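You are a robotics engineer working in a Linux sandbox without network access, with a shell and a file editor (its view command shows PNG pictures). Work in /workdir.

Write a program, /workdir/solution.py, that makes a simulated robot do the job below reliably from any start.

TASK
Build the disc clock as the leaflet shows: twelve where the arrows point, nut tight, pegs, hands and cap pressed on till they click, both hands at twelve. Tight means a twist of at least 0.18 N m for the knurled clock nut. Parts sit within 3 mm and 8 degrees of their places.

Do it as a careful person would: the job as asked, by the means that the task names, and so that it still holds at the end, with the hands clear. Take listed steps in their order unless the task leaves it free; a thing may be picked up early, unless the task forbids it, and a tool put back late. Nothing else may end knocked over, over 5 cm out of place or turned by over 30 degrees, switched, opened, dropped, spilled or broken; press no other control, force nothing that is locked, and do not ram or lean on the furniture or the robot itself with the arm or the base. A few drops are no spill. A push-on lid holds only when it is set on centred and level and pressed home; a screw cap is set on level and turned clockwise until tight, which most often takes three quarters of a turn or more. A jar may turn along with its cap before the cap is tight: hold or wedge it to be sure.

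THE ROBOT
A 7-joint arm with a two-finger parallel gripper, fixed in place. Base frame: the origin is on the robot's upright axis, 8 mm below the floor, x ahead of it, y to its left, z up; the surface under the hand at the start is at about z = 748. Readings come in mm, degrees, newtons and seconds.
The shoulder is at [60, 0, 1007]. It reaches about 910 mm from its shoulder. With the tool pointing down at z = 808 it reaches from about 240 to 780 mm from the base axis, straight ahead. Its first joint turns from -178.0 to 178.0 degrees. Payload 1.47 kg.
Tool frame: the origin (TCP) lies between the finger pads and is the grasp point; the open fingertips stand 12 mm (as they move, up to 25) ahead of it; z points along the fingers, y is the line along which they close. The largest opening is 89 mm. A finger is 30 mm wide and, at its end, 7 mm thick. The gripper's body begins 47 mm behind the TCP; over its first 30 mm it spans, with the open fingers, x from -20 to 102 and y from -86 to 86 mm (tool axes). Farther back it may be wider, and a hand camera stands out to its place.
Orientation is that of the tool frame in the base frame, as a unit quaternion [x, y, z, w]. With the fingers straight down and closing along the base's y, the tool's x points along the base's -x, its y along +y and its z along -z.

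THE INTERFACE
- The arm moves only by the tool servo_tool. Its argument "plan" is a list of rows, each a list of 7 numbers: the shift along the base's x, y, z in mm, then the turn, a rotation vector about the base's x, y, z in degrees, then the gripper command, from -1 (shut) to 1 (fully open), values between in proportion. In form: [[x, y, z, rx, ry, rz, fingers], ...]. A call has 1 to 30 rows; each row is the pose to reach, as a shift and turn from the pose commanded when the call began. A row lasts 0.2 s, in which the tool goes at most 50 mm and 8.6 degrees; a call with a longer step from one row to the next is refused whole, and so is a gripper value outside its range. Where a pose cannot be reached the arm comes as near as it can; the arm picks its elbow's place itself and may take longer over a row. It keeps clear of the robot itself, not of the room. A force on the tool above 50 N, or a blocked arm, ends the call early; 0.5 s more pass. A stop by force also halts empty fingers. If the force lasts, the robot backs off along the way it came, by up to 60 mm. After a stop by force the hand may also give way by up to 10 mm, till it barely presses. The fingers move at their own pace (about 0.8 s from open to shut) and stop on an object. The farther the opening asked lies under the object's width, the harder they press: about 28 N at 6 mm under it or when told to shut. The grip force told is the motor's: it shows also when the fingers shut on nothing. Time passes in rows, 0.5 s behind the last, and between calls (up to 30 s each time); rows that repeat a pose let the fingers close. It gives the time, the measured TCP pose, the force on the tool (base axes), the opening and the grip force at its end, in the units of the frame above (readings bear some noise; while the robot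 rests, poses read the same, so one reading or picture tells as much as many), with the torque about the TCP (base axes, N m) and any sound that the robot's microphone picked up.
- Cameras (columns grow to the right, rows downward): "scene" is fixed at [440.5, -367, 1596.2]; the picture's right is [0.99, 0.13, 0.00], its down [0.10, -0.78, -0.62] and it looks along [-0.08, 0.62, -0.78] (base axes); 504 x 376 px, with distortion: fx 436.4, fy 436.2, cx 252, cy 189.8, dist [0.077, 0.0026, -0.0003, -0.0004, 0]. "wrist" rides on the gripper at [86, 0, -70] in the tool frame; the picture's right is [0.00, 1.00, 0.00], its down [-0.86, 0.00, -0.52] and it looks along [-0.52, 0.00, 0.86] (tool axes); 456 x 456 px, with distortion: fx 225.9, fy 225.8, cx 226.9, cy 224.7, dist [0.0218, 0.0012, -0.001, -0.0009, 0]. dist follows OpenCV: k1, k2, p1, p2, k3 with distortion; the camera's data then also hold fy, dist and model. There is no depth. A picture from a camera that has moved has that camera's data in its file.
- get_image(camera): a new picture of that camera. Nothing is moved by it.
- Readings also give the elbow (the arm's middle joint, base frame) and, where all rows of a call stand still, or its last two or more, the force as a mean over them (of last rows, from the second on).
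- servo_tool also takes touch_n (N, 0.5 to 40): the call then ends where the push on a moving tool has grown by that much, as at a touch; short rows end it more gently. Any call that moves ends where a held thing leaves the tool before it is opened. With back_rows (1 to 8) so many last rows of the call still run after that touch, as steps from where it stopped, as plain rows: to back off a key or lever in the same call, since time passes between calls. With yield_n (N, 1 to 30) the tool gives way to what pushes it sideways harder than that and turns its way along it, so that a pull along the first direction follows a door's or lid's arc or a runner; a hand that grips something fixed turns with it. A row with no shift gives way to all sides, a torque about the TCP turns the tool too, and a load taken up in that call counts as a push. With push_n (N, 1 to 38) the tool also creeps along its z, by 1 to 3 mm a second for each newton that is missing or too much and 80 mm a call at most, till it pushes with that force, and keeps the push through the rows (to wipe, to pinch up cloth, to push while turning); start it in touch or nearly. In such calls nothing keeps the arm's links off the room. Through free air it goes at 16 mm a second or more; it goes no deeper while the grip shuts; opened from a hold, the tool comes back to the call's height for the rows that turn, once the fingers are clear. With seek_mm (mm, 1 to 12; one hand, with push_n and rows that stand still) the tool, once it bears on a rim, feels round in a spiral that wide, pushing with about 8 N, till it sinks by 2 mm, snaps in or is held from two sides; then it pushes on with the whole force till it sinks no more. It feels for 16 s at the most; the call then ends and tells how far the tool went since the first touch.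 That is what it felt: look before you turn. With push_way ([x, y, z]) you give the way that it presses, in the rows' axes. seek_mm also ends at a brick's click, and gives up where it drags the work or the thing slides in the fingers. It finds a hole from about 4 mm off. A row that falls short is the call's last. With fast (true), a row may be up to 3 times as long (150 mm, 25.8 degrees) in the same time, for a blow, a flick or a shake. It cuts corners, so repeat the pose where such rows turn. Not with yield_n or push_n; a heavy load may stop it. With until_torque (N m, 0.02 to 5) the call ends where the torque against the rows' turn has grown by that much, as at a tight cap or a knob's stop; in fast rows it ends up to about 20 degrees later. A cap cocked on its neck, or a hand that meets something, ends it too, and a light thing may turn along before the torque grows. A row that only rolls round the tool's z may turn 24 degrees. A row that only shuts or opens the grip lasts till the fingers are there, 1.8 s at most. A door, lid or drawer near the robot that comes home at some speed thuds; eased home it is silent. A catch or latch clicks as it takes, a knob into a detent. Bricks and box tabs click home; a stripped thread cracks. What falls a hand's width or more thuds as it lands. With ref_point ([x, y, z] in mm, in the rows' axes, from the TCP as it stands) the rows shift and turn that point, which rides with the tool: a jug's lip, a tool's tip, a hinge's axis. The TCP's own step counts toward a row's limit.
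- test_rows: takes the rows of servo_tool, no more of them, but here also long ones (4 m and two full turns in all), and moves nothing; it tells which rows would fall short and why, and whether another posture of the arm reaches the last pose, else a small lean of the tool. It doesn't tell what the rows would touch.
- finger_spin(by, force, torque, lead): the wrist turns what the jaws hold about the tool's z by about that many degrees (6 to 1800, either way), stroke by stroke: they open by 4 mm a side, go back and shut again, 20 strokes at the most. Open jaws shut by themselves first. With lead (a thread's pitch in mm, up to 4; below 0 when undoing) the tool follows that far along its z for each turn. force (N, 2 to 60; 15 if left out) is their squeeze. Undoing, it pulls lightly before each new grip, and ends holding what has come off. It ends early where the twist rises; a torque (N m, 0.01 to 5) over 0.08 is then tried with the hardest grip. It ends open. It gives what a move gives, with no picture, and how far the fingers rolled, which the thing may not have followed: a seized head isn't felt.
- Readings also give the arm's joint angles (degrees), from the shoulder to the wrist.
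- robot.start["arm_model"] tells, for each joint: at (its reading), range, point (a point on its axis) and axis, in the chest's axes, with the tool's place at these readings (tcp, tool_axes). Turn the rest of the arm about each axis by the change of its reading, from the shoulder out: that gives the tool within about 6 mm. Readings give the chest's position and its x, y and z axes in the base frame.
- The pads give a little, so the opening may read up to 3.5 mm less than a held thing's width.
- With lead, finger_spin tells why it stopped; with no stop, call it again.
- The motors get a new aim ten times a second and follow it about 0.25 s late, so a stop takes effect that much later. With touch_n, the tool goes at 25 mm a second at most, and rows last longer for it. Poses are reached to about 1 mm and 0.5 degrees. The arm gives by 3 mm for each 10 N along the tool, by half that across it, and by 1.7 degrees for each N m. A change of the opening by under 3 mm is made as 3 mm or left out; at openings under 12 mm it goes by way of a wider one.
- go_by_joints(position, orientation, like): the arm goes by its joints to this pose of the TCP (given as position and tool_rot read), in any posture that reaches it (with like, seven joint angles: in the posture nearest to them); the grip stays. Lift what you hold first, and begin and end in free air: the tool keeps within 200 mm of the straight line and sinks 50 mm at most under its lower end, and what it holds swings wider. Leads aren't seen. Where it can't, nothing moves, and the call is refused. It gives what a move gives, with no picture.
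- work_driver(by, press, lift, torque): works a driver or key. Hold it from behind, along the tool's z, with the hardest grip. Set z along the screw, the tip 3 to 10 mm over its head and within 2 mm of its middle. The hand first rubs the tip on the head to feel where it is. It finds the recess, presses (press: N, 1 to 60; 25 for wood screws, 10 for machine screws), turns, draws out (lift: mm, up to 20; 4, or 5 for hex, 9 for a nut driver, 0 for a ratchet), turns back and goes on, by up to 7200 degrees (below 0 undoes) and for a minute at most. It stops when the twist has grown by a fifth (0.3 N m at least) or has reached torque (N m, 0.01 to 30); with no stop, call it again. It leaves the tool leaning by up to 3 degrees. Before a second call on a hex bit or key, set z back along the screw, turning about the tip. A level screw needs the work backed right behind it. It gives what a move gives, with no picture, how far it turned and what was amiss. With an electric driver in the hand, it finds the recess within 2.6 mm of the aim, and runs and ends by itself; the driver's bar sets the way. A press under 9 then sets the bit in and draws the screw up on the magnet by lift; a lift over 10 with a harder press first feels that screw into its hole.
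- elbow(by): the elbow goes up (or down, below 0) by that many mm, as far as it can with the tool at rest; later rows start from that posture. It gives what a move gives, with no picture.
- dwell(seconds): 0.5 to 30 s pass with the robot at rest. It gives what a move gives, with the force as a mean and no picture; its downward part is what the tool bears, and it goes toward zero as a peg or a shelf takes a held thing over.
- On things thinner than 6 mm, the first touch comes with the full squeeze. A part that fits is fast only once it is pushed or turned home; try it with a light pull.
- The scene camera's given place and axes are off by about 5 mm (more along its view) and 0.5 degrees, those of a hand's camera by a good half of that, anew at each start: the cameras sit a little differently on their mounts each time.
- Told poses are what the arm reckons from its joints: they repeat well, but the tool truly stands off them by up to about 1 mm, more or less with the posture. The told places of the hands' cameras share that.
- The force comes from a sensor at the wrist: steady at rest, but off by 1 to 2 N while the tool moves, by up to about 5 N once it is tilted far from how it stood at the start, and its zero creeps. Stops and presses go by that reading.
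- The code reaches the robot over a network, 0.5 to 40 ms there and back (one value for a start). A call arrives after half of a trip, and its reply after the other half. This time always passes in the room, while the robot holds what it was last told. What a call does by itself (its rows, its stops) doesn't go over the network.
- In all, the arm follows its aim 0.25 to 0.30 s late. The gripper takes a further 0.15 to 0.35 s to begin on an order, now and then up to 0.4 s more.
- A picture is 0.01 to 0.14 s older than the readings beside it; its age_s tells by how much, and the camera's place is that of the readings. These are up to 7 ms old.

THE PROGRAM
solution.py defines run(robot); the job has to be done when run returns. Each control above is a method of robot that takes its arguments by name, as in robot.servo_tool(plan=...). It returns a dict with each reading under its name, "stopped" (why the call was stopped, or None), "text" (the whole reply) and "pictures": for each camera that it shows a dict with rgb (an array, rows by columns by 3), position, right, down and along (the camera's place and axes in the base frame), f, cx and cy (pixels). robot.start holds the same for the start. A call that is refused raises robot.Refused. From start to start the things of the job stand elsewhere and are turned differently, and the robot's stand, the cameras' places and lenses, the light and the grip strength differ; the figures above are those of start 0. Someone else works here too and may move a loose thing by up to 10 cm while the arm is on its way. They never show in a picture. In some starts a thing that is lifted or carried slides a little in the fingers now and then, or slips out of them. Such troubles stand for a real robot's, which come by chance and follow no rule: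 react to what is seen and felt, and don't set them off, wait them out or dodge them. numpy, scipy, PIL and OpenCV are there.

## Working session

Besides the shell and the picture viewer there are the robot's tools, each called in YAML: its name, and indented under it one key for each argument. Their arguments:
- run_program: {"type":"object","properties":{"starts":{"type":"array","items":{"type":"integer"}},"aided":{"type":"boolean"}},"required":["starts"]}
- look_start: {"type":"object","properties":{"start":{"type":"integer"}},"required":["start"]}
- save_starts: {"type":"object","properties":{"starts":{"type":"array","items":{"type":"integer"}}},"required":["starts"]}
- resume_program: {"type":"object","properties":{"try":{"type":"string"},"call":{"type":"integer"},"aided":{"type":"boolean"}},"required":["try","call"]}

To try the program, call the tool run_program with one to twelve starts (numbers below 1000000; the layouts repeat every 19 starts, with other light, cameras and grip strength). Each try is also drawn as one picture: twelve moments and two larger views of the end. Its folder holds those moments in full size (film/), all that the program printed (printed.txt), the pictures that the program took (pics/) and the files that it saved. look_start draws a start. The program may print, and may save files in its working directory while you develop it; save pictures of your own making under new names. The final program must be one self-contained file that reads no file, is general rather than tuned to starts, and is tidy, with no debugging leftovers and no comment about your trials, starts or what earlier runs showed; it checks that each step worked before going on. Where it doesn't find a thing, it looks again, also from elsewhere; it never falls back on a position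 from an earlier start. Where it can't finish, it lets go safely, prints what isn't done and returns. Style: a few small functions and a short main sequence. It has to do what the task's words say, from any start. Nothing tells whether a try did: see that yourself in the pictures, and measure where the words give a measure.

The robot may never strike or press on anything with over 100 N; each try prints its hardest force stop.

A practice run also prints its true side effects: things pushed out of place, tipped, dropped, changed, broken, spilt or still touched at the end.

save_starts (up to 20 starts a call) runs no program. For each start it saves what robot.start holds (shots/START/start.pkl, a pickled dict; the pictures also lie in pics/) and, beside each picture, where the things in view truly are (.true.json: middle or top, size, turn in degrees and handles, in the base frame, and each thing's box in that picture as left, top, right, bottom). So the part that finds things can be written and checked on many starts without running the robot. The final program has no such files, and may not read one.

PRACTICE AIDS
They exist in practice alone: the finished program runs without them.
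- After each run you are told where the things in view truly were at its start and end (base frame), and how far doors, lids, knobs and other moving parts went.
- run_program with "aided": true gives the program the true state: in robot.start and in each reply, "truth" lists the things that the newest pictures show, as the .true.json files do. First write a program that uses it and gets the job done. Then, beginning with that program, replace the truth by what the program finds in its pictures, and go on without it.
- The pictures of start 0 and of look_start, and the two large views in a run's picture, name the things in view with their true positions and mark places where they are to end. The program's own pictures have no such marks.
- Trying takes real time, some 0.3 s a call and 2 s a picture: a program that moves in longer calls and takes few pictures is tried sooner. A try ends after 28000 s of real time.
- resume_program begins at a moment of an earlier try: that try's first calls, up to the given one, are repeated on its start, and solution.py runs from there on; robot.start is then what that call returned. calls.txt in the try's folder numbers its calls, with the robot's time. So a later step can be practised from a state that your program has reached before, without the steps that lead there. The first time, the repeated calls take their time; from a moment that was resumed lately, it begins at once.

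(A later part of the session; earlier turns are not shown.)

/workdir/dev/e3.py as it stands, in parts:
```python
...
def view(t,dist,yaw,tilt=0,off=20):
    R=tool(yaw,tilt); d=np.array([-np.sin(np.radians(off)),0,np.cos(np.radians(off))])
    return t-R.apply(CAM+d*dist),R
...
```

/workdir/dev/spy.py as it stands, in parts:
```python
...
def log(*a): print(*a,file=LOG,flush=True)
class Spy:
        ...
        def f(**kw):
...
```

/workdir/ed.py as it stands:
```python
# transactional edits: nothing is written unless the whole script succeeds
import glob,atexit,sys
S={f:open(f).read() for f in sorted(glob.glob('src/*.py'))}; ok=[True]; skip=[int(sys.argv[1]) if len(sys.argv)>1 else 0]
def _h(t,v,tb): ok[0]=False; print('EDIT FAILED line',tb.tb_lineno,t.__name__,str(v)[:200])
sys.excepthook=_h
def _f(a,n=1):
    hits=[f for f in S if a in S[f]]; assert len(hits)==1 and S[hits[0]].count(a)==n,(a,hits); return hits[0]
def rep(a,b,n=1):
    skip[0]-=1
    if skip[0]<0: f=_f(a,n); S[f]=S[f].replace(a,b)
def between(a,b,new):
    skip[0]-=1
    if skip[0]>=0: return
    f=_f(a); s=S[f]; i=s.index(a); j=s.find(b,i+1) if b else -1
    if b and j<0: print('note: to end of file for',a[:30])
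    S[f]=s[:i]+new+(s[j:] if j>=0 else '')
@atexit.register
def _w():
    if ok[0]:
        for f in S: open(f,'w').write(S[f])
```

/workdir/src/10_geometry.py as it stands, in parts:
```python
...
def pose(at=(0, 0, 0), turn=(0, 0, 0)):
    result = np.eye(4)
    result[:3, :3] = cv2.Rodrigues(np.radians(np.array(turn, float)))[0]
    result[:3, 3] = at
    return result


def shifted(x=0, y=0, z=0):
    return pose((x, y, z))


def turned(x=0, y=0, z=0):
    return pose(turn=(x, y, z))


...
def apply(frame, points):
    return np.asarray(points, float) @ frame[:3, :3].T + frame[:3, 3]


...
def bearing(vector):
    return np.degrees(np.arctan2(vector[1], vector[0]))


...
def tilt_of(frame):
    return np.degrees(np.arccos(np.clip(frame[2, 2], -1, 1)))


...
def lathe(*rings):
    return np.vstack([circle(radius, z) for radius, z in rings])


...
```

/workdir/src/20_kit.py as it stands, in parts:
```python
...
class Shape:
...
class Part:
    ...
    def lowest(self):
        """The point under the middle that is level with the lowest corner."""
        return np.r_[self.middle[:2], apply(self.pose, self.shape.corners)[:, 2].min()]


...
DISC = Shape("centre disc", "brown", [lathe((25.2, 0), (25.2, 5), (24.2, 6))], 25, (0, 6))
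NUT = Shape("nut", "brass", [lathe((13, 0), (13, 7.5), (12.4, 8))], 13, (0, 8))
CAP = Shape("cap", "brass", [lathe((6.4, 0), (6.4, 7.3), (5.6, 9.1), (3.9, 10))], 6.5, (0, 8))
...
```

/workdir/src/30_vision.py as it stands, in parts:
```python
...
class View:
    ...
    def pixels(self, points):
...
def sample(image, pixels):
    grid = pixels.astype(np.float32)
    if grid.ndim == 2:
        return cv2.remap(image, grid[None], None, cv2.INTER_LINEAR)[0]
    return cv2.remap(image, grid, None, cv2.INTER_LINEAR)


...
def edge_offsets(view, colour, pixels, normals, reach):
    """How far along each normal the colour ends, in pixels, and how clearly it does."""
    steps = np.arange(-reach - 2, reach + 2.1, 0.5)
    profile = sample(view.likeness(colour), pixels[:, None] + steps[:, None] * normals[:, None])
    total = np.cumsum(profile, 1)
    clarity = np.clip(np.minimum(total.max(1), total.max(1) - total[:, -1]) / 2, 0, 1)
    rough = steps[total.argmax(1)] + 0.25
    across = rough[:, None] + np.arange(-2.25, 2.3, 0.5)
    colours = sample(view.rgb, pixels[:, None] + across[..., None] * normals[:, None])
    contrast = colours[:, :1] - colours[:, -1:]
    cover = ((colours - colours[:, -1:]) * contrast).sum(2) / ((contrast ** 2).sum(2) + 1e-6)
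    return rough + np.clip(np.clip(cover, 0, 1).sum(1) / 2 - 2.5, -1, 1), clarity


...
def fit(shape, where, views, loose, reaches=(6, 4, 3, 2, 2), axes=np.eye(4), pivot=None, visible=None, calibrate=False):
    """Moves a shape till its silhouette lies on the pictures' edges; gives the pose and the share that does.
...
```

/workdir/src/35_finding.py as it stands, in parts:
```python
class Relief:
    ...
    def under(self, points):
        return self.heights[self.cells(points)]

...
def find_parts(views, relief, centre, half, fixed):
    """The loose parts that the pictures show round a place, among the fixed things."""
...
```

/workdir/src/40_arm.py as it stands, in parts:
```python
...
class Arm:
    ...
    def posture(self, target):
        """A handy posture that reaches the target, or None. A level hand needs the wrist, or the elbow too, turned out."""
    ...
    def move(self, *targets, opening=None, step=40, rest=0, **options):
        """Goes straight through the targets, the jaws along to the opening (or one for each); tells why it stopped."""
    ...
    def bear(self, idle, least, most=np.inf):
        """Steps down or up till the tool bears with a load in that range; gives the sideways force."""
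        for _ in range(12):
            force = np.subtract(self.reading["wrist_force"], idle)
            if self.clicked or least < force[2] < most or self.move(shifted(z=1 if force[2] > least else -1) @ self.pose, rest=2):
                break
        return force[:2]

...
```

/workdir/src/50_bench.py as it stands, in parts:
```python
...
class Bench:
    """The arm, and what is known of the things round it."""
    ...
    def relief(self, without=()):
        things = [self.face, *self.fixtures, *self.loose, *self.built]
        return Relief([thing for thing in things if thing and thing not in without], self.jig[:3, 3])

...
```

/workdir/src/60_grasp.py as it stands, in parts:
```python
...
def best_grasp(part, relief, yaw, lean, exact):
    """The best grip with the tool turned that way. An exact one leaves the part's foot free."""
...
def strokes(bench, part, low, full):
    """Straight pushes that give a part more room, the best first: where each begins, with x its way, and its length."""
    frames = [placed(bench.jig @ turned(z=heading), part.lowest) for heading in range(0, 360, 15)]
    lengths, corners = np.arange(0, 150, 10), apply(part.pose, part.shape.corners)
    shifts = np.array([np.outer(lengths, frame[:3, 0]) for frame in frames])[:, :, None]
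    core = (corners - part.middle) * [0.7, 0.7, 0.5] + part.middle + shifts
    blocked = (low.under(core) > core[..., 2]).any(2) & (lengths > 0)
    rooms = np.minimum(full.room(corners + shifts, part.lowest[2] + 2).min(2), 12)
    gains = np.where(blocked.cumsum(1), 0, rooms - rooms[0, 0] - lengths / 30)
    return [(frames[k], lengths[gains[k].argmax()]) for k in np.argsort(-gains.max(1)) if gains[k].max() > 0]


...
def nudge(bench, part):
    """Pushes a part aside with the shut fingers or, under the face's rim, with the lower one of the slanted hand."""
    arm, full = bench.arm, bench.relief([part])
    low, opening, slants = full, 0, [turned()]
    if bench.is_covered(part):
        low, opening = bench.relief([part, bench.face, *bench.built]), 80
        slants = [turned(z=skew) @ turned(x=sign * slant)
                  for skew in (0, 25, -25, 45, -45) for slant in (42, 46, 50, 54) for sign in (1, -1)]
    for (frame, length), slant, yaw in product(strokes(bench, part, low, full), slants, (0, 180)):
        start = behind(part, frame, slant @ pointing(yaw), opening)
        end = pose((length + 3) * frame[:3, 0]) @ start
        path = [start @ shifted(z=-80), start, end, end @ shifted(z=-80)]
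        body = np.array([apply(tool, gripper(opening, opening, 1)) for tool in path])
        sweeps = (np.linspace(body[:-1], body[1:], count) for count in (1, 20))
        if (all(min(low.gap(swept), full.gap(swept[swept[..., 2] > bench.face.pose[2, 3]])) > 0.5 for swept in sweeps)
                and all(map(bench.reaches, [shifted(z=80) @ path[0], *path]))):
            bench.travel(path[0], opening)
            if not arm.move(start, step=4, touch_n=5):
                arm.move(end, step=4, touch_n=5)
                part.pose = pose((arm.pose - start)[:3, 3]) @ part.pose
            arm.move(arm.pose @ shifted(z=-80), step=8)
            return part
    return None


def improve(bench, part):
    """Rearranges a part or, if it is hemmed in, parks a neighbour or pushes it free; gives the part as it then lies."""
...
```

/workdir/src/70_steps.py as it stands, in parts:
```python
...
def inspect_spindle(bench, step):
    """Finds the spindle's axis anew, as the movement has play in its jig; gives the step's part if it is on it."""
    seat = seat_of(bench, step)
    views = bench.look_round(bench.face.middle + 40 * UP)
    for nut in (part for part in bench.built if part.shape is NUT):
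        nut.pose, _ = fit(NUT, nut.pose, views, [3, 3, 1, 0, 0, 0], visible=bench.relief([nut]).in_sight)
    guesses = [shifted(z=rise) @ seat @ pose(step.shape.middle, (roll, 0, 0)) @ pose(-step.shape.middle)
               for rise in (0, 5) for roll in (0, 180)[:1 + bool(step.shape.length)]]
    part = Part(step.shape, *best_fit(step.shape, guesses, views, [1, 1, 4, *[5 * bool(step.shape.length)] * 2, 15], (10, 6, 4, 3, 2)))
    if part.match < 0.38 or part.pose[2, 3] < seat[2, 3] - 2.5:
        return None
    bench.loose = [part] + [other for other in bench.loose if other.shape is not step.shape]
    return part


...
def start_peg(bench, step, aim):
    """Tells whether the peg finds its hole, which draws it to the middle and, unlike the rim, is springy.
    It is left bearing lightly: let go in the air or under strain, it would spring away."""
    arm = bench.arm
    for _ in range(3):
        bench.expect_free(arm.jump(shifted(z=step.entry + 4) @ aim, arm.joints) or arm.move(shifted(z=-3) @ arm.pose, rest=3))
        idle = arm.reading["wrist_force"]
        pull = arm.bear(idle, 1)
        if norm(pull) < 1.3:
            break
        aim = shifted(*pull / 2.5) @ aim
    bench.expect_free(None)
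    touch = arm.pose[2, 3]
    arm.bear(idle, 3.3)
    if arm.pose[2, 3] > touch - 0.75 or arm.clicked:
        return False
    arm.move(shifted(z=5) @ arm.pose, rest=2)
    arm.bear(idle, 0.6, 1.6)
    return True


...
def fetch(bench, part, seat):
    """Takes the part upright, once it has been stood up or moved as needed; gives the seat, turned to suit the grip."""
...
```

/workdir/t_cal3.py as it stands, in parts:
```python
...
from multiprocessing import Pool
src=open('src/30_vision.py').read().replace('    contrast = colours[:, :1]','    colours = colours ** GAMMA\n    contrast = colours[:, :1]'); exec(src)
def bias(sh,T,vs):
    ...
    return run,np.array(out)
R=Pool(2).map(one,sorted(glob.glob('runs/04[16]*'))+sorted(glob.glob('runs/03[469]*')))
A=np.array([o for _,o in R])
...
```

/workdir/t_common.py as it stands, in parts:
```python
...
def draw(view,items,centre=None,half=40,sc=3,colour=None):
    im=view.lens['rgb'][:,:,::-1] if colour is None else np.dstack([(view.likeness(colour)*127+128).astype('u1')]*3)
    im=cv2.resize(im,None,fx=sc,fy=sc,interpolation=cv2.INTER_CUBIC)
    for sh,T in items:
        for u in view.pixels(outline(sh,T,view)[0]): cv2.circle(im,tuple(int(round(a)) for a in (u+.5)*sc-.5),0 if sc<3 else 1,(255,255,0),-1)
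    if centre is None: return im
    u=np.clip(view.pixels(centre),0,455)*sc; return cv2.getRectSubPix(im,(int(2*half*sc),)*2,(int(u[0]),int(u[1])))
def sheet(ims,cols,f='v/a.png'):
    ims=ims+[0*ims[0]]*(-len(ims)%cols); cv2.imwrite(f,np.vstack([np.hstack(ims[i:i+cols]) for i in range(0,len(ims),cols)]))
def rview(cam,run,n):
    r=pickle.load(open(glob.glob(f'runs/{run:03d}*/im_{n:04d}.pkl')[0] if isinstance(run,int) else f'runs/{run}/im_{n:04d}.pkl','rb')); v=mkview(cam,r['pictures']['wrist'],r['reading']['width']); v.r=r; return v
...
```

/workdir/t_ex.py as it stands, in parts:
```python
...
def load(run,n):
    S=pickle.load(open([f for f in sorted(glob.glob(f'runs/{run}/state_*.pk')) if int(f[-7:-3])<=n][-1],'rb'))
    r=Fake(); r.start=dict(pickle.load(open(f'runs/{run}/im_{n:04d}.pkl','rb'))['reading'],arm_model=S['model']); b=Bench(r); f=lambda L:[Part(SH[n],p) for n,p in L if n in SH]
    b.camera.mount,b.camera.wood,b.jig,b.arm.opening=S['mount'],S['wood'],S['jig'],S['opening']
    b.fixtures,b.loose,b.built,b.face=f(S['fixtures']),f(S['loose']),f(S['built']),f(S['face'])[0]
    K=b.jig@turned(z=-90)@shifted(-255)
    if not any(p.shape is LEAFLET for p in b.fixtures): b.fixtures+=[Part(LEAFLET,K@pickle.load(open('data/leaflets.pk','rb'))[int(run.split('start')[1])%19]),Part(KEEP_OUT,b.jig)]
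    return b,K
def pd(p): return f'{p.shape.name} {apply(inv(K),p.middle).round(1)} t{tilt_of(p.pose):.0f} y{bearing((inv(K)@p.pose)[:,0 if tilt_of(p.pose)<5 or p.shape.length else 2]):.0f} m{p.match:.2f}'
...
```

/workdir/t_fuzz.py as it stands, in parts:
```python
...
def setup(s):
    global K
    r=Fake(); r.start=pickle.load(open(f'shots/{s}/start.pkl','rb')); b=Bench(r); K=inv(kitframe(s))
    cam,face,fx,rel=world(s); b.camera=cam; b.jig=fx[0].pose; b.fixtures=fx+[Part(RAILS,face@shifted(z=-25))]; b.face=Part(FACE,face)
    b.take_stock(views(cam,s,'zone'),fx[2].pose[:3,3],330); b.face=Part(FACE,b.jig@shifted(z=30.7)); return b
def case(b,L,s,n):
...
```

```bash
cd /workdir && cat > /tmp/e1.py <<'E'
from ed import *
rep('''    colours = sample(view.rgb, pixels[:, None] + across[..., None] * normals[:, None])
''','''    colours = sample(view.rgb, pixels[:, None] + across[..., None] * normals[:, None]) ** 1.8       # blur mixes light, not its code
''')
E
PYTHONPATH=. python /tmp/e1.py; awk '/^#[0-9]+/{n=substr($1,2)+0} n>=150&&n<=330' runs/046_start116/log.txt | grep -v '^#' | cut -c1-120 | grep -v face; grep -h 'on spindle nut' runs/04[16]*/log.txt | awk '{print $NF}' | sort | tr '\n' ' '; echo; grep -h 'on spindle centre' runs/04[16]*/log.txt | awk '{print $NF}' | sort | tr '\n' ' '; echo; for k in hour minute cap; do grep -h "on spindle $k" runs/04[16]*/log.txt | awk '{print $NF}' | sort | tr '\n' ' '; echo; done
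```

```text
!!! TROUBLE the nut is not where it was call 151
scan 16 
 best_fit nut [254.1  -0.6  69.8] t0 y88 m0.05
on spindle None
examined nut [644.   20.1   4.2] t0 y169 m0.47  im 178
picked sc1.07 o12 lean0 w25.9 at [-0.7  0.  21.7] 
 fit insert nut [-0.1  1.2 -0. ]  m0.32
 slide (3,)  [254.8  -0.8  58.9] 
let go nut [254.8  -0.9  62.9] t0 y-140 m1.00 
 best_fit nut [254.5  -0.7  61.4] t0 y118 m0.48
on spindle nut [254.5  -0.7  61.4] t0 y118 m0.48
 best_fit nut [255.   -0.1  55.9] t0 y92 m0.37
on spindle None
!!! TROUBLE the nut is not down on its seat call 231
 best_fit nut [255.2  -0.   55.8] t0 y94 m0.47
on spindle nut [255.2  -0.   55.8] t0 y94 m0.47
 best_fit nut [255.1  -0.2  56.7] t0 y101 m0.34
on spindle None
!!! TROUBLE the nut is not down on its seat call 255
 best_fit nut [255.1   0.   55.8] t0 y95 m0.49
on spindle nut [255.1   0.   55.8] t0 y95 m0.49
 best_fit nut [255.   -0.1  57.1] t0 y98 m0.31
on spindle None
!!! TROUBLE the nut is not down on its seat call 279
 best_fit nut [255.4  -0.   55.6] t0 y97 m0.47
on spindle nut [255.4  -0.   55.6] t0 y97 m0.47
 best_fit nut [255.3  -0.2  55.7] t0 y93 m0.44
on spindle nut [255.3  -0.2  55.7] t0 y93 m0.44
=== mount [('red peg', 12)] call 303 cpu 35 real 763
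examined red peg [ 281.3 -129.8   12. ] t0 y91 m0.97  im 309
picked sc0.95 o12 lean6 w20.0 at [ 9.4  0.  19.7] 
 fit find_hole hole [ 0.1  0.2 -0. ]  m0.94
 fit insert red peg [-0.  -0.3  0. ]  m0.52
 slide ()  [255.5  83.   46.4] 
let go red peg [255.5  82.9  57.9] t0 y90 m1.00 
m0.38 m0.38 m0.38 m0.44 m0.46 m0.47 m0.47 m0.47 m0.48 m0.49 m0.51 m0.53 m0.53 m0.54 m0.54 m0.55 m0.55 m0.56 m0.56 m0.56 m0.58 m0.58 m0.58 m0.58 m0.58 m0.58 m0.59 m0.59 m0.59 m0.60 m0.60 m0.61 m0.62 m0.62 m0.62 m0.63 m0.63 m0.63 m0.64 m0.65 m0.70 
m0.44 m0.63 m0.73 m0.76 m0.78 m0.78 m0.79 m0.79 m0.81 m0.81 m0.81 m0.81 m0.82 m0.82 m0.83 m0.85 m0.86 m0.86 m0.89 
m0.62 m0.68 m0.69 m0.71 m0.73 m0.74 m0.74 m0.75 m0.75 m0.76 m0.80 m0.81 m0.84 
m0.63 m0.65 m0.66 m0.67 m0.67 m0.67 m0.67 m0.68 m0.70 m0.70 m0.70 m0.71 m0.72 m0.73 m0.73 m0.74 m0.74 
m0.61 m0.62 m0.64 m0.65 m0.65 m0.65 m0.65 m0.66 m0.67 m0.67 m0.68 m0.68 m0.69 m0.69 m0.70 m0.72 
```

```bash
cd /workdir && cat > /tmp/a.py <<'E'
exec(open('t_ex.py').read())
run='046_start116'; ims=[]; N=sorted(int(f[-8:-4]) for f in glob.glob(f'runs/{run}/im_*.pkl'))
for last,xyz in [(178,(644,20,0)),(225,(255,0,52)),(273,(255,0,52))]:
    ns=[n for n in N if n<=last][-3:]; b,K=load(run,ns[0]); c=apply(K,xyz)
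    vs=[rview(b.camera,run,n) for n in ns]; T,m=fit(NUT,pose(c),vs,[3,3,3,0,0,0]); print(ns,m,apply(inv(K),T[:3,3]))
    ims+=[draw(v,[(NUT,T)],c,30,4,col) for col in (None,'brass') for v in vs]
sheet(ims,6)
E
python /tmp/a.py
```

```text
[174, 176, 178] 0.4138222259516917 [644.09  20.22   0.03]
[221, 223, 225] 0.30461842515535914 [255.03  -0.03  52.13]
[269, 271, 273] 0.2945198781752718 [255.    -0.62  52.71]
```

View /workdir/v/a.png

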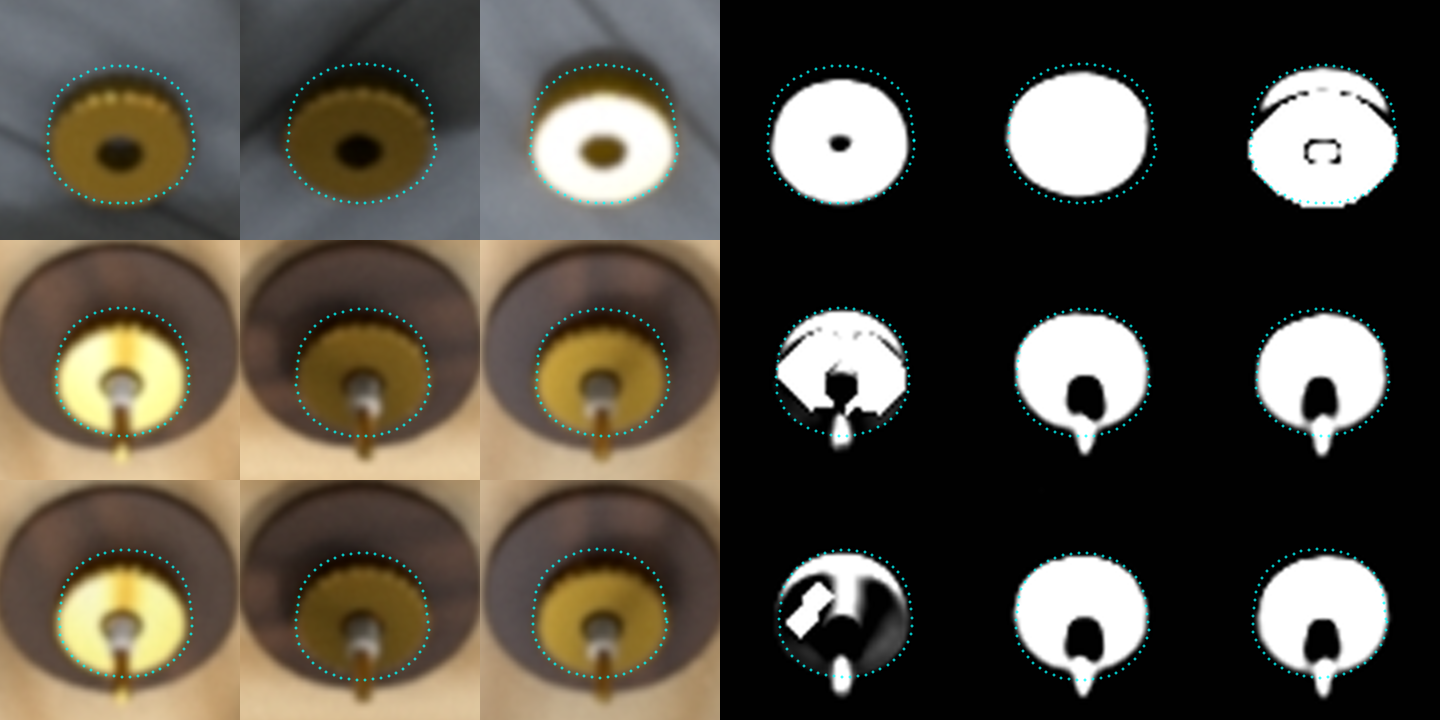

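```bash
cd /workdir && for k in centre nut hour minute cap; do echo -n "$k: "; grep -h -B1 'on spindle None' runs/04[16]*/log.txt runs/03[469]*/log.txt | grep "best_fit $k" | awk '{print $NF}' | sort -r | head -12 | tr '\n' ' '; echo; done; cat > t_nut.py <<'E'
exec(open('t_ex.py').read())
import re
from multiprocessing import Pool
exec(open('src/30_vision.py').read().replace('> 247','> GL'))
NUTS=[NUT]+[Shape("nut", "brass", [lathe(*r)], 13, (0, 8)) for r in ([(12,0),(12.8,2),(12.8,7.5),(12.4,8)],[(11.3,0),(12.7,3),(12.7,7.5),(12.4,8)],[(11.8,0),(12.6,2),(12.6,8)])]
def one(d):
    global GL
    run=d[5:]; N=sorted(int(f[-8:-4]) for f in glob.glob(f'runs/{run}/im_*.pkl')); L=open(d+'/log.txt').read(); out=[]
    for kind,pat in enumerate([r'examined nut \[([^\]]*)\] t0',r'on spindle nut \[([^\]]*)\]',r'on spindle cap \[([^\]]*)\]']):
      for m in list(re.finditer(pat,L))[:2]:
        last=int(re.findall(r'#(\d+)',L[:m.start()])[-1]); ns=[n for n in N if n<=last][-3:]; b,K=load(run,ns[0]); c=apply(K,list(map(float,m.group(1).split())))-[0,0,4]; o=[]
        for GL in (247,230):
            vs=[rview(b.camera,run,n) for n in ns]
            F=[fit(s if kind<2 else CAP,pose(c),vs,[3,3,3,0,0,0]) for s in NUTS]; o.append([[f[1],f[0][2,3]-c[2]] for f in F])
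        out.append((kind,o))
    return out
R=sum(Pool(2).map(one,sorted(glob.glob('runs/04[16]*'))+sorted(glob.glob('runs/03[469]*'))),[])
for kind in range(3):
    A=np.array([o for k,o in R if k==kind]); print(kind,len(A)); print(np.c_[A[...,0].mean(0),A[...,0].min(0),A[...,1].mean(0)])
E
python t_nut.py
```

```text
centre: m0.00 m0.00 m0.00 m0.00 m0.00 m0.00 m0.00 m0.00 m0.00 m0.00 m0.00 m0.00 
nut: m0.38 m0.37 m0.36 m0.34 m0.34 m0.34 m0.31 m0.09 m0.08 m0.08 m0.07 m0.07 
hour: m0.00 m0.00 m0.00 m0.00 m0.00 m0.00 m0.00 m0.00 m0.00 m0.00 m0.00 m0.00 
minute: m0.00 m0.00 m0.00 m0.00 m0.00 m0.00 m0.00 m0.00 m0.00 m0.00 m0.00 m0.00 
cap: m0.15 m0.09 m0.08 m0.08 m0.08 m0.08 m0.08 m0.08 m0.08 m0.08 m0.07 m0.07 
0 39
[[ 0.67  0.66  0.56  0.65  0.4   0.4   0.38  0.4   0.07 -0.15 -0.27 -0.38]
 [ 0.67  0.66  0.57  0.65  0.41  0.41  0.4   0.4   0.11 -0.11 -0.19 -0.33]]
1 72
[[ 0.53  0.66  0.66  0.69  0.38  0.43  0.43  0.44 -0.1  -0.44 -0.65 -0.67]
 [ 0.53  0.66  0.66  0.69  0.33  0.41  0.42  0.42 -0.08 -0.41 -0.62 -0.65]]
2 25
[[0.65 0.65 0.65 0.65 0.58 0.58 0.58 0.58 0.17 0.17 0.17 0.17]
 [0.65 0.65 0.65 0.65 0.58 0.58 0.58 0.58 0.18 0.18 0.18 0.18]]
```

```bash
cd /workdir && cat > /tmp/e1.py <<'E'
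from ed import *
rep('lathe((13, 0), (13, 7.5), (12.4, 8))','lathe((12, 0), (12.9, 2), (12.9, 7.5), (12.4, 8))')
rep('part.match < 0.38 or','part.match < 0.26 or')
E
PYTHONPATH=. python /tmp/e1.py; ./S 046_start112 925 1130 190 | grep -v 'w 88' | head -90
```

```text
examined hour hand [661.3 -90.8 7.6] t90 y88 m0.88 im 928
#929 servo {plan: 3} t1648 [642. -62.8 67.3] F [-0.6 0.5 -1.1] w 19.2 
#930 go_by t1649 [661.7 -78.2 57. ] F [-0.5 0.4 -1. ] w 19.2 
#931 servo {plan: 9, touch_n: 5} t1652 [661.9 -77.7 25.3] F [-0.9 0.5 -0.9] w 19.2 
#932 servo {plan: 3} t1653 [661.8 -77.8 25.2] F [-1.1 0.8 -0.9] w 7.2 
picked sc1.92 o12 lean0 w7.2 at [-13. -0. 17.6] 
#933 servo {plan: 2} t1654 [661.8 -78.1 50.2] F [-0.5 0.5 -0.8] w 7.2 
#934 go_by t1655 [617.6 -33.5 54.4] F [-1.6 1. -1.2] w 7.2 
#935 go_by t1656 [569.8 3.7 57.7] F [-1.2 1.2 -0.4] w 7.2 
#936 go_by t1657 [522.4 36.3 62.5] F [-0.7 1.2 -0.9] w 7.2 
#937 go_by t1658 [471.7 62.9 67. ] F [-0.8 -0. -1.2] w 7.2 
#938 go_by t1659 [419.3 85.2 73.1] F [-1.6 0.5 -1.4] w 7.2 
#939 go_by t1660 [367.3 102.3 79.8] F [-1.6 1. -0.8] w 7.2 
#940 go_by t1661 [314.9 114.3 86.5] F [-1.9 0.4 -0.9] w 7.2 
#941 go_by t1662 [261.4 122.3 94.4] F [-2. 1.1 -1.1] w 7.2 
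#942 go_by t1662 [206.9 125.6 102.5] F [-2.3 0.9 -0.9] w 7.2 
#943 go_by t1664 [152.7 124.2 111.9] F [-2. 0.7 -0.8] w 7.2 
#944 go_by t1664 [ 98.5 118. 121.3] F [-2.2 0.8 -0.8] w 7.2 
#945 servo {plan: 7} t1666 [ 98.3 118.1 47. ] F [-2.1 1.3 -0.9] w 0.0 stopped in row 5: the held thing left the tool
#946 servo {plan: 3} t1668 [ 98.3 118. 46.9] F [-2.3 0.9 -1.2] w 14.9 
!!! TROUBLE the hour hand slipped out call 946
#947 servo {plan: 3} t1669 [ 98.2 117.5 96.4] F [-2. 1.2 -1.2] w 14.9 
scan 3 
 fit inspect_spindle nut [-0.1 0.2 0. ] m0.54
 best_fit hour hand [254.8 -0.1 64.2] t0 y90 m0.00
on spindle None
examined hour hand [102.3 90.9 3.4] t0 y-69 m0.92 im 976
#977 servo {plan: 3} t1709 [88.6 75. 53.3] F [-0.6 0.6 -0.9] w 28.1 
#978 go_by t1711 [107.8 77.8 56.7] F [-0.8 0.4 -0.8] w 28.1 
#979 servo {plan: 9, touch_n: 5} t1713 [107.4 77.7 24.6] F [-0.7 0.6 -0.7] w 28.1 
#980 servo {plan: 3} t1715 [107.3 77.8 24.9] F [-0.7 0.5 0. ] w 16.1 
picked sc1.21 o12 lean0 w16.1 at [14.1 0. 21.5] 
#981 servo {plan: 5} t1716 [107.3 77.6 105.2] F [-0.7 0.8 -0.9] w 16.1 
#982 go_by t1718 [152.6 92.9 102.9] F [-0.5 0.6 -0.9] w 16.1 
#983 go_by t1718 [199.2 102.5 100.5] F [-0.5 0.6 -1. ] w 16.1 
#984 go_by t1720 [248. 106.7 97.6] F [-0.9 0.3 -1.5] w 16.1 
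#985 go_by t1720 [298. 107.7 94.3] F [-0.5 0.3 -0.9] w 16.1 
#986 go_by t1722 [347.8 102.8 91.2] F [-0.9 0.7 -0.5] w 16.1 
#987 go_by t1722 [397.6 92.2 87.6] F [-1. 0.3 -1.1] w 16.1 
#988 go_by t1724 [447.8 76.8 84.4] F [-0.2 0.4 -0.8] w 16.1 
#989 go_by t1724 [496.5 56.3 80.1] F [-0.4 0.4 -0.6] w 16.1 
#990 go_by t1726 [542.9 30.5 75.8] F [-1.1 0.1 -0.9] w 16.1 
#991 go_by t1727 [577.6 5.8 73. ] F [ 1.2 -0.9 -1.3] w 0.0 stopped: the held thing left the tool
#992 servo {plan: 3} t1728 [576. 7.7 72.9] F [-0.6 0.1 -0.9] w 24.0 
!!! TROUBLE the hour hand slipped out call 992
scan 3 
 fit inspect_spindle nut [ 0.1 -0. 0. ] m0.51
 best_fit hour hand [254.7 0.2 64.2] t0 y90 m0.00
on spindle None
examined hour hand [549.5 6.9 7.3] t95 y6 m0.65 im 1070
!!! TROUBLE the hour hand cannot be taken where it lies call 1070
 fit inspect_spindle nut [-0.4 -0.3 -0.5] m0.53
 best_fit hour hand [254.9 0.1 64.2] t0 y90 m0.00
on spindle None
examined hour hand [549.2 7.7 8.9] t96 y6 m0.63 im 1083
#1084 servo {plan: 3} t1831 [543.5 19.8 62.8] F [-0.3 0.1 -0.8] w 0.0 
#1085 go_by t1834 [522.7 7.6 107.2] F [-0.6 0.2 -0.8] w 0.0 
#1086 servo {plan: 21, touch_n: 5} t1840 [523. 7.5 27.9] F [-0.6 -0. 0. ] w 0.0 stopped in row 21: touch
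#1087 servo {plan: 10} t1842 [523.1 7.7 108.3] F [-0.6 0.2 -0.8] w 0.0 
examined hour hand [549. 7.9 8.8] t95 y7 m0.70 im 1094
#1095 servo {plan: 3} t1855 [543.8 20.7 64.2] F [-0.8 0.4 -1. ] w 0.0 
#1096 go_by t1858 [522.8 8.1 106.9] F [-0.5 -0. -0.9] w 0.0 
#1097 servo {plan: 21, touch_n: 5} t1863 [522.8 8. 27.9] F [-1.5 -0.6 2.7] w 0.0 
#1098 servo {plan: 19, touch_n: 5} t1864 [527.2 8.4 28. ] F [ 0.7 -0.6 1.4] w 0.0 stopped in row 3: touch
#1099 servo {plan: 11} t1867 [526.1 8.1 106.6] F [-0.5 0.2 -1. ] w 0.0 
examined hour hand [554.5 7.3 8.2] t95 y7 m0.65 im 1106
#1107 servo {plan: 3} t1880 [547.3 21.6 65.6] F [-0.4 -0. -0.9] w 0.0 
#1108 go_by t1883 [527.7 7. 105.8] F [-1.1 0.2 -0.6] w 0.0 
#1109 servo {plan: 20, touch_n: 5} t1888 [529.6 7.5 28.1] F [-1.4 -0.8 2.9] w 0.0 
#1110 servo {plan: 18, touch_n: 5} t1889 [531.1 7.3 28.1] F [-1.1 -0.6 2.3] w 0.0 stopped in row 2: touch
#1111 servo {plan: 10} t1892 [531.3 7. 105.8] F [-0.7 -0.2 -1.2] w 0.0 
examined hour hand [556.1 6.9 8.1] t90 y7 m0.66 im 1118
!!! TROUBLE the hour hand cannot be taken where it lies call 1118
 fit inspect_spindle nut [0.1 0.2 0.5] m0.52
 best_fit hour hand [254.5 -0.2 64.2] t0 y90 m0.00
on spindle None
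```

```bash
cd /workdir && cat t_nudge.py; grep -h -c 'slipped out' runs/04[16]*/log.txt runs/03[469]*/log.txt | tr '\n' ' '; echo; grep -c '^picked' -h runs/04[16]*/log.txt runs/03[469]*/log.txt | tr '\n' ' '; echo; for f in runs/04[16]*/log.txt runs/03[0469]*/log.txt runs/02[2-9]*/log.txt; do awk -v f=${f:5:12} '/^examined/{e=$2" "$3} /^#[0-9]+ /{for(i=1;i<=NF;i++) if($i~/^t[0-9]+$/) t=substr($i,2)} /^picked/{tp=t;k++} /left the tool/{print f,e,"pick",k,"t",t,"after",t-tp,$2,$1}' $f; done
```

```text
exec(open('t_fuzz.py').read())
CALLS=[]
def _tr(b,t,o=None): CALLS.append(t); b.arm.reading=dict(b.arm.reading,position=t[:3,3],tool_rot=Rotation.from_matrix(t[:3,:3]).as_quat())
Bench.travel=_tr
def _mv(a,t,**k): CALLS.append(t); a.reading=dict(a.reading,position=t[:3,3],tool_rot=Rotation.from_matrix(t[:3,:3]).as_quat())
Arm.move=_mv
for s in map(int,sys.argv[1:]):
    b=setup(s); 
    for step in STEPS[:13]:
        seat=seat_of(b,step); b.loose.remove(choose(b,step.shape,seat,0)); b.built.append(Part(step.shape,seat))
    L=list(b.loose); out=[]
    for x,y in [(82,0),(82,30),(97,0),(-82,0),(0,-82),(30,-85),(0,-99),(0,83)]:
        p=Part(BROWN_PEG,inv(K)@shifted(255+x,y,7)@turned(x=90)@pose(-BROWN_PEG.middle)); p.pose=pose(b.jig[:3,3]-apply(inv(K),[255,0,0]))@p.pose; b.loose=L+[p]; CALLS.clear(); t0=time.time()
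        r=nudge(b,p); out.append(f'{x},{y}:'+(f'{(apply(K,p.middle)[:2]-[255,0]).round().astype(int)}s{180-tilt_of(CALLS[0]):.0f}' if r else 'FAIL')+f' {time.time()-t0:.0f}s')
    print(s,*out,sep=' | ',flush=True)
0 0 0 1 0 0 1 0 1 0 0 0 2 1 0 0 1 1 0 0 0 0 0 1 0 0 0 0 0 0 1 0 1 0 1 0 3 0 1 
21 30 2 8 25 23 30 24 27 8 23 23 25 31 7 24 22 34 26 8 9 34 25 1 2 24 27 31 9 32 28 25 24 26 22 24 56 59 19 
041_start103 red peg pick 6 t 597 after 1 servo #297
041_start106 brown peg pick 11 t 881 after 1 servo #460
046_start108 brown peg pick 19 t 1408 after 2 go_by #781
046_start112 hour hand pick 24 t 1666 after 13 servo #945
046_start112 hour hand pick 25 t 1727 after 12 go_by #991
046_start113 centre disc pick 1 t 190 after 51 go_by #125
046_start116 centre disc pick 1 t 133 after 5 go_by #91
046_start117 brown peg pick 22 t 1466 after 4 go_by #812
036_start10/ centre disc pick 1 t 145 after 3 go_by #92
036_start7/l brown peg pick 28 t 1677 after 2 go_by #946
039_start63/ brown peg pick 24 t 1505 after 2 go_by #771
039_start65/ brown peg pick 22 t 1422 after 3 go_by #734
039_start71/ centre disc pick 1 t 130 after 1 go_by #87
039_start71/ nut [435.1 pick 3 t 237 after 1 servo #155
039_start71/ hour hand pick 56 t 2662 after 3 go_by #1440
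039_start74/ centre disc pick 1 t 126 after 2 go_by #86
022_start1/l minute hand pick 23 t 1317 after 3 go_by #713
023_start1/l minute hand pick 1 t 1315 after 2 go_by #713
025_start33/ red peg pick 3 t 420 after 2 go_by #169
```

```bash
cd /workdir && cat t_fuzz.py; cat > /tmp/a.py <<'E'
exec(open('t_ex.py').read())
run='046_start112'; ims=[]; N=sorted(int(f[-8:-4]) for f in glob.glob(f'runs/{run}/im_*.pkl'))
for last,xy in [(976,(105,80)),(1070,(560,7))]:
    ns=[n for n in N if n<=last][-3:]; b,K=load(run,ns[0]); c=apply(K,[*xy,8]); c[2]=b.relief(b.loose).under(c)+6
    vs=[rview(b.camera,run,n) for n in ns]; found=list(find_parts(vs,b.relief(b.loose),c,45,b.fixtures+b.built))
    for p in found: print(pd(p))
    ims+=[draw(v,[(p.shape,p.pose) for p in found+b.fixtures[:3]],c,110,2) for v in vs]
print([pd(p) for p in b.fixtures+b.loose])
sheet(ims,3)
E
python /tmp/a.py
```

```text
exec(open('t_common.py').read())
class Fake: pass
def pick(bench,part,grasp):
    global G; G=grasp; bench.loose.remove(part); bench.held=Part(part.shape,inv(grasp.tool)@part.pose); TR.append(f'sc{grasp.score:.2f}')
def set_down(bench,place):
    sh=bench.held.shape; bench.held=None; t=tilt_of(place)
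    if sh.length or sh in (DISC,NUT):
        if t<80: place=placed(turned(z=bearing(place[:,0])),place[:3,3])
    elif 60<t<130: h=np.cross(place[:3,2],UP); place=spun(place,*h/norm(h)*(t-90))
    p=Part(sh,place); p.pose=shifted(z=bench.relief().under(p.middle)-p.lowest[2])@p.pose; bench.loose.append(p); TR.append(f'->{apply(K,p.middle).round().astype(int)}t{tilt_of(p.pose):.0f}'); return p
Bench.examine=lambda b,p:p
def setup(s):
    global K
    r=Fake(); r.start=pickle.load(open(f'shots/{s}/start.pkl','rb')); b=Bench(r); K=inv(kitframe(s))
    cam,face,fx,rel=world(s); b.camera=cam; b.jig=fx[0].pose; b.fixtures=fx+[Part(RAILS,face@shifted(z=-25))]; b.face=Part(FACE,face)
    b.take_stock(views(cam,s,'zone'),fx[2].pose[:3,3],330); b.face=Part(FACE,b.jig@shifted(z=30.7)); return b
def case(b,L,s,n):
    global TR
    rng=np.random.default_rng([s,n]); k=rng.integers(17); b.loose=list(L); b.built=[]; TR=[]
    for step in STEPS[:k+1]:
        seat=seat_of(b,step); part=choose(b,step.shape,seat,0); b.loose.remove(part)
        if step is not STEPS[k]: b.built.append(Part(step.shape,seat))
    rel=b.relief(); sh=step.shape
    while 1:
        u=rng.random(); c=part.middle*u+seat[:3,3]*(1-u)+rng.normal(0,25,3) if n%2 else part.middle+rng.uniform(-70,70,3)
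        att=turned(z=rng.uniform(0,360))@(turned(x=rng.choice([0,0,180])) if sh.length else turned() if sh in (DISC,NUT) else turned(y=rng.choice([90,90,90,180,0 if sh is CAP else 90])))
        p=Part(sh,placed(att,c)); pts=apply(p.pose,sh.points); h=rel.under(pts); kk=apply(K,p.middle)
        if np.ptp(h)==0 and h[0]<rel.table+50 and kk[1]>-190: break
    p.pose=shifted(z=h[0]-p.lowest[2])@p.pose; b.loose.append(p)
    return p,seat,f'{s}/{n} step{k} {sh.name} {apply(K,p.middle).round().astype(int)} t{tilt_of(p.pose):.0f} y{bearing((K@p.pose)[:,0 if sh.length else 2]):.0f}'
if sys.argv[0]=='t_fuzz.py':
  for s in map(int,sys.argv[1:]):
    b=setup(s); L=list(b.loose)
    for n in range(16):
        p,seat,o=case(b,L,s,n); t0=time.time()
        try: fetch(b,p,seat); print('ok',o,*TR,f'{time.time()-t0:.0f}s',flush=True)
        except Trouble as e: print('FAIL',o,*TR,e,f'{time.time()-t0:.0f}s',flush=True)
hour hand [102.3  90.8   3.2] t0 y-69 m0.90
hour hand [549.5   6.9   7.3] t95 y6 m0.65
['jig [255.    0.   -0.1] t0 y180 m1.00', 'peg board [500.7 -74.5  -0.1] t0 y-90 m1.00', 'tray [498.2  90.1   0.1] t0 y-90 m1.00', 'movement [255.4  -0.3  -0. ] t0 y180 m1.00', "tray's posts [498.2  90.1   0.1] t0 y90 m1.00", "face's rest [0.3 0.1 0. ] t0 y90 m1.00", 'leaflet [348.  234.8   0. ] t0 y78 m1.00', "what lies beyond the table's edge and beside the kit [255.  -0.   0.] t0 y90 m1.00", 'cap [487.  66.  10.] t0 y84 m1.00', 'hour hand [536.5  65.4  13.5] t42 y91 m1.00', 'minute hand [572.3  59.1  17.7] t28 y90 m1.00']
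```

View /workdir/v/a.png

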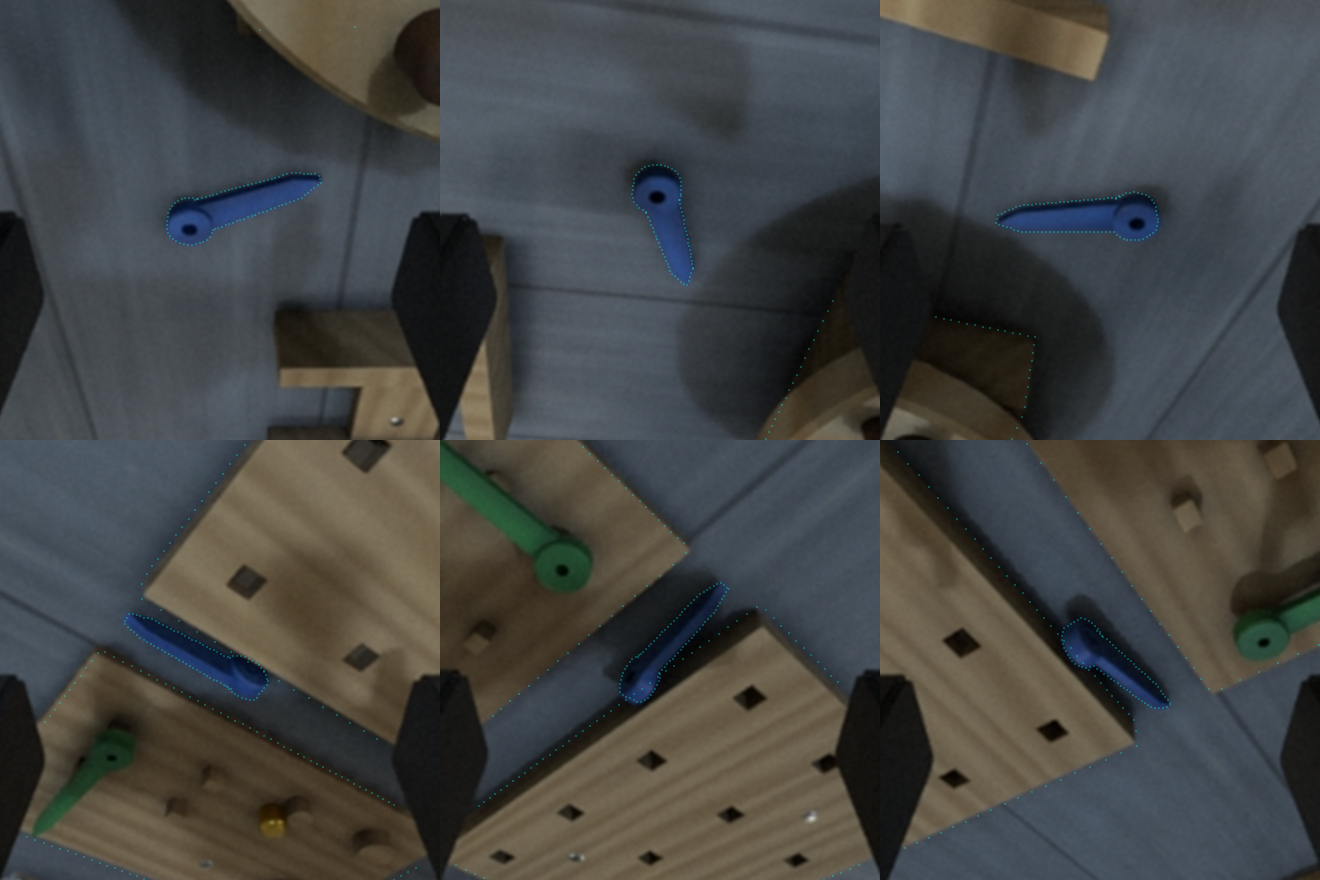

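```bash
cd /workdir && cat > /tmp/e1.py <<'E'
from ed import *
rep('''            if not arm.move(start, step=4, touch_n=5):
                arm.move(end, step=4, touch_n=5)
                part.pose = pose((arm.pose - start)[:3, 3]) @ part.pose
''','''            idle = arm.reading["wrist_force"]
            arm.move(start, step=4, rest=2, touch_n=5)
            arm.bear(idle, -np.inf, 1.5)
            if arm.pose[2, 3] < start[2, 3] + 6:
                arm.move(shifted(z=(arm.pose - start)[2, 3]) @ end, step=4, touch_n=7)
                part.pose = shifted(*(arm.pose - start)[:2, 3]) @ part.pose
''')
E
PYTHONPATH=. python /tmp/e1.py; cat > t_fz2.py <<'E'
exec(open('t_fuzz.py').read().replace('rng.choice([0,0,180])','rng.choice([0,0,180,180,90])'))
def _tr(b,t,o=None): b.arm.reading=dict(b.arm.reading,position=t[:3,3],tool_rot=Rotation.from_matrix(t[:3,:3]).as_quat())
Bench.travel=_tr
def _mv(a,t,**k): a.reading=dict(a.reading,position=t[:3,3],tool_rot=Rotation.from_matrix(t[:3,:3]).as_quat())
Arm.move=_mv; _n=nudge
def nudge(b,p):
    r=_n(b,p); TR.append(f'nudge{apply(K,p.middle).round().astype(int)}' if r else 'nonudge'); return r
for s in map(int,sys.argv[1:]):
    b=setup(s); L=list(b.loose)
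    for n in range(101,133,2):
        try: p,seat,o=case(b,L,s,n)
        except Exception as e: continue
        t0=time.time()
        try: fetch(b,p,seat); print('ok',o,*TR,f'{time.time()-t0:.0f}s',flush=True)
        except Trouble as e: print('FAIL',o,*TR,e,f'{time.time()-t0:.0f}s',flush=True)
        b.held=None
E
(timeout 560 python t_fz2.py 1 3 5 7 9 11 13 15 17 > /tmp/f1.txt 2>&1 &  timeout 560 python t_fz2.py 2 4 6 8 10 12 14 16 18 > /tmp/f2.txt 2>&1; wait); cat /tmp/f[12].txt | grep -c ^ok; cat /tmp/f[12].txt | grep -v ^ok | cut -c1-260;  cat /tmp/f[12].txt | grep ^ok | grep nudge | cut -c1-200
```

```text
280
FAIL 1/121 step2 red peg [315 101  11] t90 y46 nonudge the red peg cannot be taken where it lies 2s
FAIL 1/127 step14 hour hand [364   8   4] t180 y-101 nonudge the hour hand cannot be taken where it lies 1s
FAIL 9/119 step14 hour hand [363  45   4] t180 y-77 nonudge the hour hand cannot be taken where it lies 1s
FAIL 15/119 step14 hour hand [451  22   4] t0 y6 sc0.87 ->[ 655 -110    5]t0 nonudge the hour hand cannot be taken where it lies 3s
FAIL 8/103 step15 minute hand [377  50   4] t0 y-84 nonudge the minute hand cannot be taken where it lies 1s
FAIL 8/125 step15 minute hand [431   5   4] t0 y-1 nonudge the minute hand cannot be taken where it lies 1s
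FAIL 14/111 step15 minute hand [473  20   4] t0 y177 nonudge the minute hand cannot be taken where it lies 1s
FAIL 18/117 step15 minute hand [384   5   5] t180 y-124 nonudge the minute hand cannot be taken where it lies 1s
ok 13/123 step14 hour hand [282  28  50] t0 y-44 nudge[293  21  50] sc0.70 ->[ 656 -103    4]t0 sc1.01 1s
ok 4/117 step14 hour hand [412  11   5] t0 y10 nudge[389  11   5] sc0.92 1s
ok 6/119 step14 hour hand [391  14   4] t0 y-116 nudge[395   2   4] nudge[398  14   4] sc0.06 ->[655 -40   4]t0 sc1.00 2s
```

```bash
cd /workdir && cat > /tmp/a.py <<'E'
exec(open('t_fz2.py').read())
b=setup(15); L=list(b.loose); p,seat,o=case(b,L,15,119); print(o,[ (q.shape.name,apply(K,q.middle)) for q in b.loose])
p=improve(b,p); print(apply(K,p.middle),bearing((K@p.pose)[:,0]),180-tilt_of(G.tool),apply(K,b.arm.shoulder),p.lowest[2]-b.jig[2,3])
for ex in (True,False):
  for yaw in (0,180):
    for lean in (0,10,-10):
        g=best_grasp(p,b.relief([p]),bearing(p.pose[:,0])+yaw,lean,ex); print(ex,yaw,lean,g.score,b.arm.posture(shifted(z=32)@g.tool))
E
python /tmp/a.py
```

```text
15/119 step14 hour hand [451  22   4] t0 y6 [('cap', array([490.66,  63.79,   9.33])), ('minute hand', array([571.98,  58.45,  17.75])), ('hour hand', array([450.91,  22.21,   4.12]))]
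[450.91  22.21   4.12] 5.606033832891173 0.0 [ 155.   -403.56  258.12] -3.542864760675002e-06
True 0 0 -inf [-30.77  20.82   0.   119.22  -0.    39.96  50.88]
True 0 10 -inf [-28.46  17.96   0.   125.52 -15.47  31.41  66.06]
True 0 -10 -inf [-33.8   25.19   0.   111.22   9.58  50.73  41.31]
True 180 0 -inf [ -33.3    23.85    0.    114.39   -0.     41.75 -131.65]
True 180 10 -inf [ -36.18   28.59    0.    105.63    8.89   53.17 -140.33]
True 180 -10 -inf [ -31.1    20.7     0.    121.45  -14.54   32.29 -117.51]
False 0 0 -inf [-26.42  16.49   0.   125.77  -0.    37.73  55.24]
False 0 10 -inf [-23.91  14.08   0.   131.08 -16.8   30.55  71.91]
False 0 -10 -inf [-29.71  20.39   0.   118.78  10.68  47.53  44.25]
False 180 0 -inf [ -36.89   29.02    0.    106.07   -0.     44.9  -135.24]
False 180 10 -inf [ -39.54   34.42    0.     95.96    7.95   57.33 -142.64]
False 180 -10 -inf [ -34.82   25.34    0.    114.29  -13.03   34.18 -122.77]
```

```bash
cd /workdir && cat > /tmp/e1.py <<'E'
from ed import *
rep('''    low, opening, slants = full, 0, [turned()]
''','''    low, opening, slants = full, 0, [shifted(y=aside) @ turned(z=90) for aside in (0, 11, -11)] + [turned()]
''')
rep('np.arange(0, 150, 10), apply','np.arange(0, 240, 10), apply')
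E
PYTHONPATH=. python /tmp/e1.py; (timeout 560 python t_fz2.py 1 3 5 7 9 11 13 15 17 > /tmp/f1.txt 2>&1 &  timeout 560 python t_fz2.py 2 4 6 8 10 12 14 16 18 > /tmp/f2.txt 2>&1; wait); cat /tmp/f[12].txt | grep -c ^ok; cat /tmp/f[12].txt | grep -v ^ok | cut -c1-260;  cat /tmp/f[12].txt | grep ^ok | grep nudge | cut -c1-200; grep -n 'force' runs/046_start110/log.txt | grep -v 'as was asked' | cut -c1-250 | head -5
```

```text
286
FAIL 1/121 step2 red peg [315 101  11] t90 y46 nonudge the red peg cannot be taken where it lies 2s
FAIL 8/125 step15 minute hand [431   5   4] t0 y-1 nonudge the minute hand cannot be taken where it lies 1s
ok 1/127 step14 hour hand [364   8   4] t180 y-101 nudge[ 364 -105    4] sc1.94 ->[655  20   4]t180 sc-0.04 ->[657 -92   4]t0 sc0.98 2s
ok 9/119 step14 hour hand [363  45   4] t180 y-77 nudge[362 118   4] sc-0.07 ->[655 -82   4]t0 sc0.95 1s
ok 13/123 step14 hour hand [282  28  50] t0 y-44 nudge[276  50  50] sc0.80 1s
ok 15/119 step14 hour hand [451  22   4] t0 y6 sc0.87 ->[ 655 -110    5]t0 nudge[624  22   4] sc1.00 3s
ok 4/117 step14 hour hand [412  11   5] t0 y10 nudge[389  11   5] sc0.92 1s
ok 6/119 step14 hour hand [391  14   4] t0 y-116 nudge[391 167   4] sc0.78 ->[655 -40   4]t0 sc1.01 2s
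ok 8/103 step15 minute hand [377  50   4] t0 y-84 nudge[377 113   4] sc0.49 1s
ok 14/111 step15 minute hand [473  20   4] t0 y177 nudge[686  20   4] sc0.95 1s
ok 18/117 step15 minute hand [384   5   5] t180 y-124 nudge[384 -58   5] sc0.15 ->[655 -90   5]t180 sc-0.01 ->[654  23   5]t0 sc0.99 3s
185:#153 finge {'by': 900, 'force': 15, 'torque': 0.25, 'lead': 0.75} t293 [254.8  -0.1  77.6] F [-0.1 -0.3  0.3] w 38.7 q [-3 -1  1]  fingers rolled: 900.0 | strokes: 7
189:#157 finge {'by': 900, 'force': 15, 'torque': 0.25, 'lead': 0.75} t359 [255.4   0.3  79.4] F [ 0.2 -0.6  0.8] w 38.5 q [-5 -1  1]  fingers rolled: 900.0 | strokes: 7
193:#161 finge {'by': 900, 'force': 15, 'torque': 0.25, 'lead': 0.75} t400 [255.    0.1  78.6] F [-0.3 -0.5  0.4] w 38.5 q [ -4   0 -38]  fingers rolled: 356.0 | strokes: 5 | stopped: the twist at the wrist rose to the torque asked for
896:#750 servo {'plan': 6, 'push_n': 19, 'push_way': [-0.3, 0.0, -1.0]} t1351 [212.7 -72.2  81.1] F [-0.5 -1.8  2.3] w 0.0 q [1 0 0]  heard: snap | stops so far: 1, the hardest at 50 N | stopped in row 4: the force on the tool passed its limit at 50 
```

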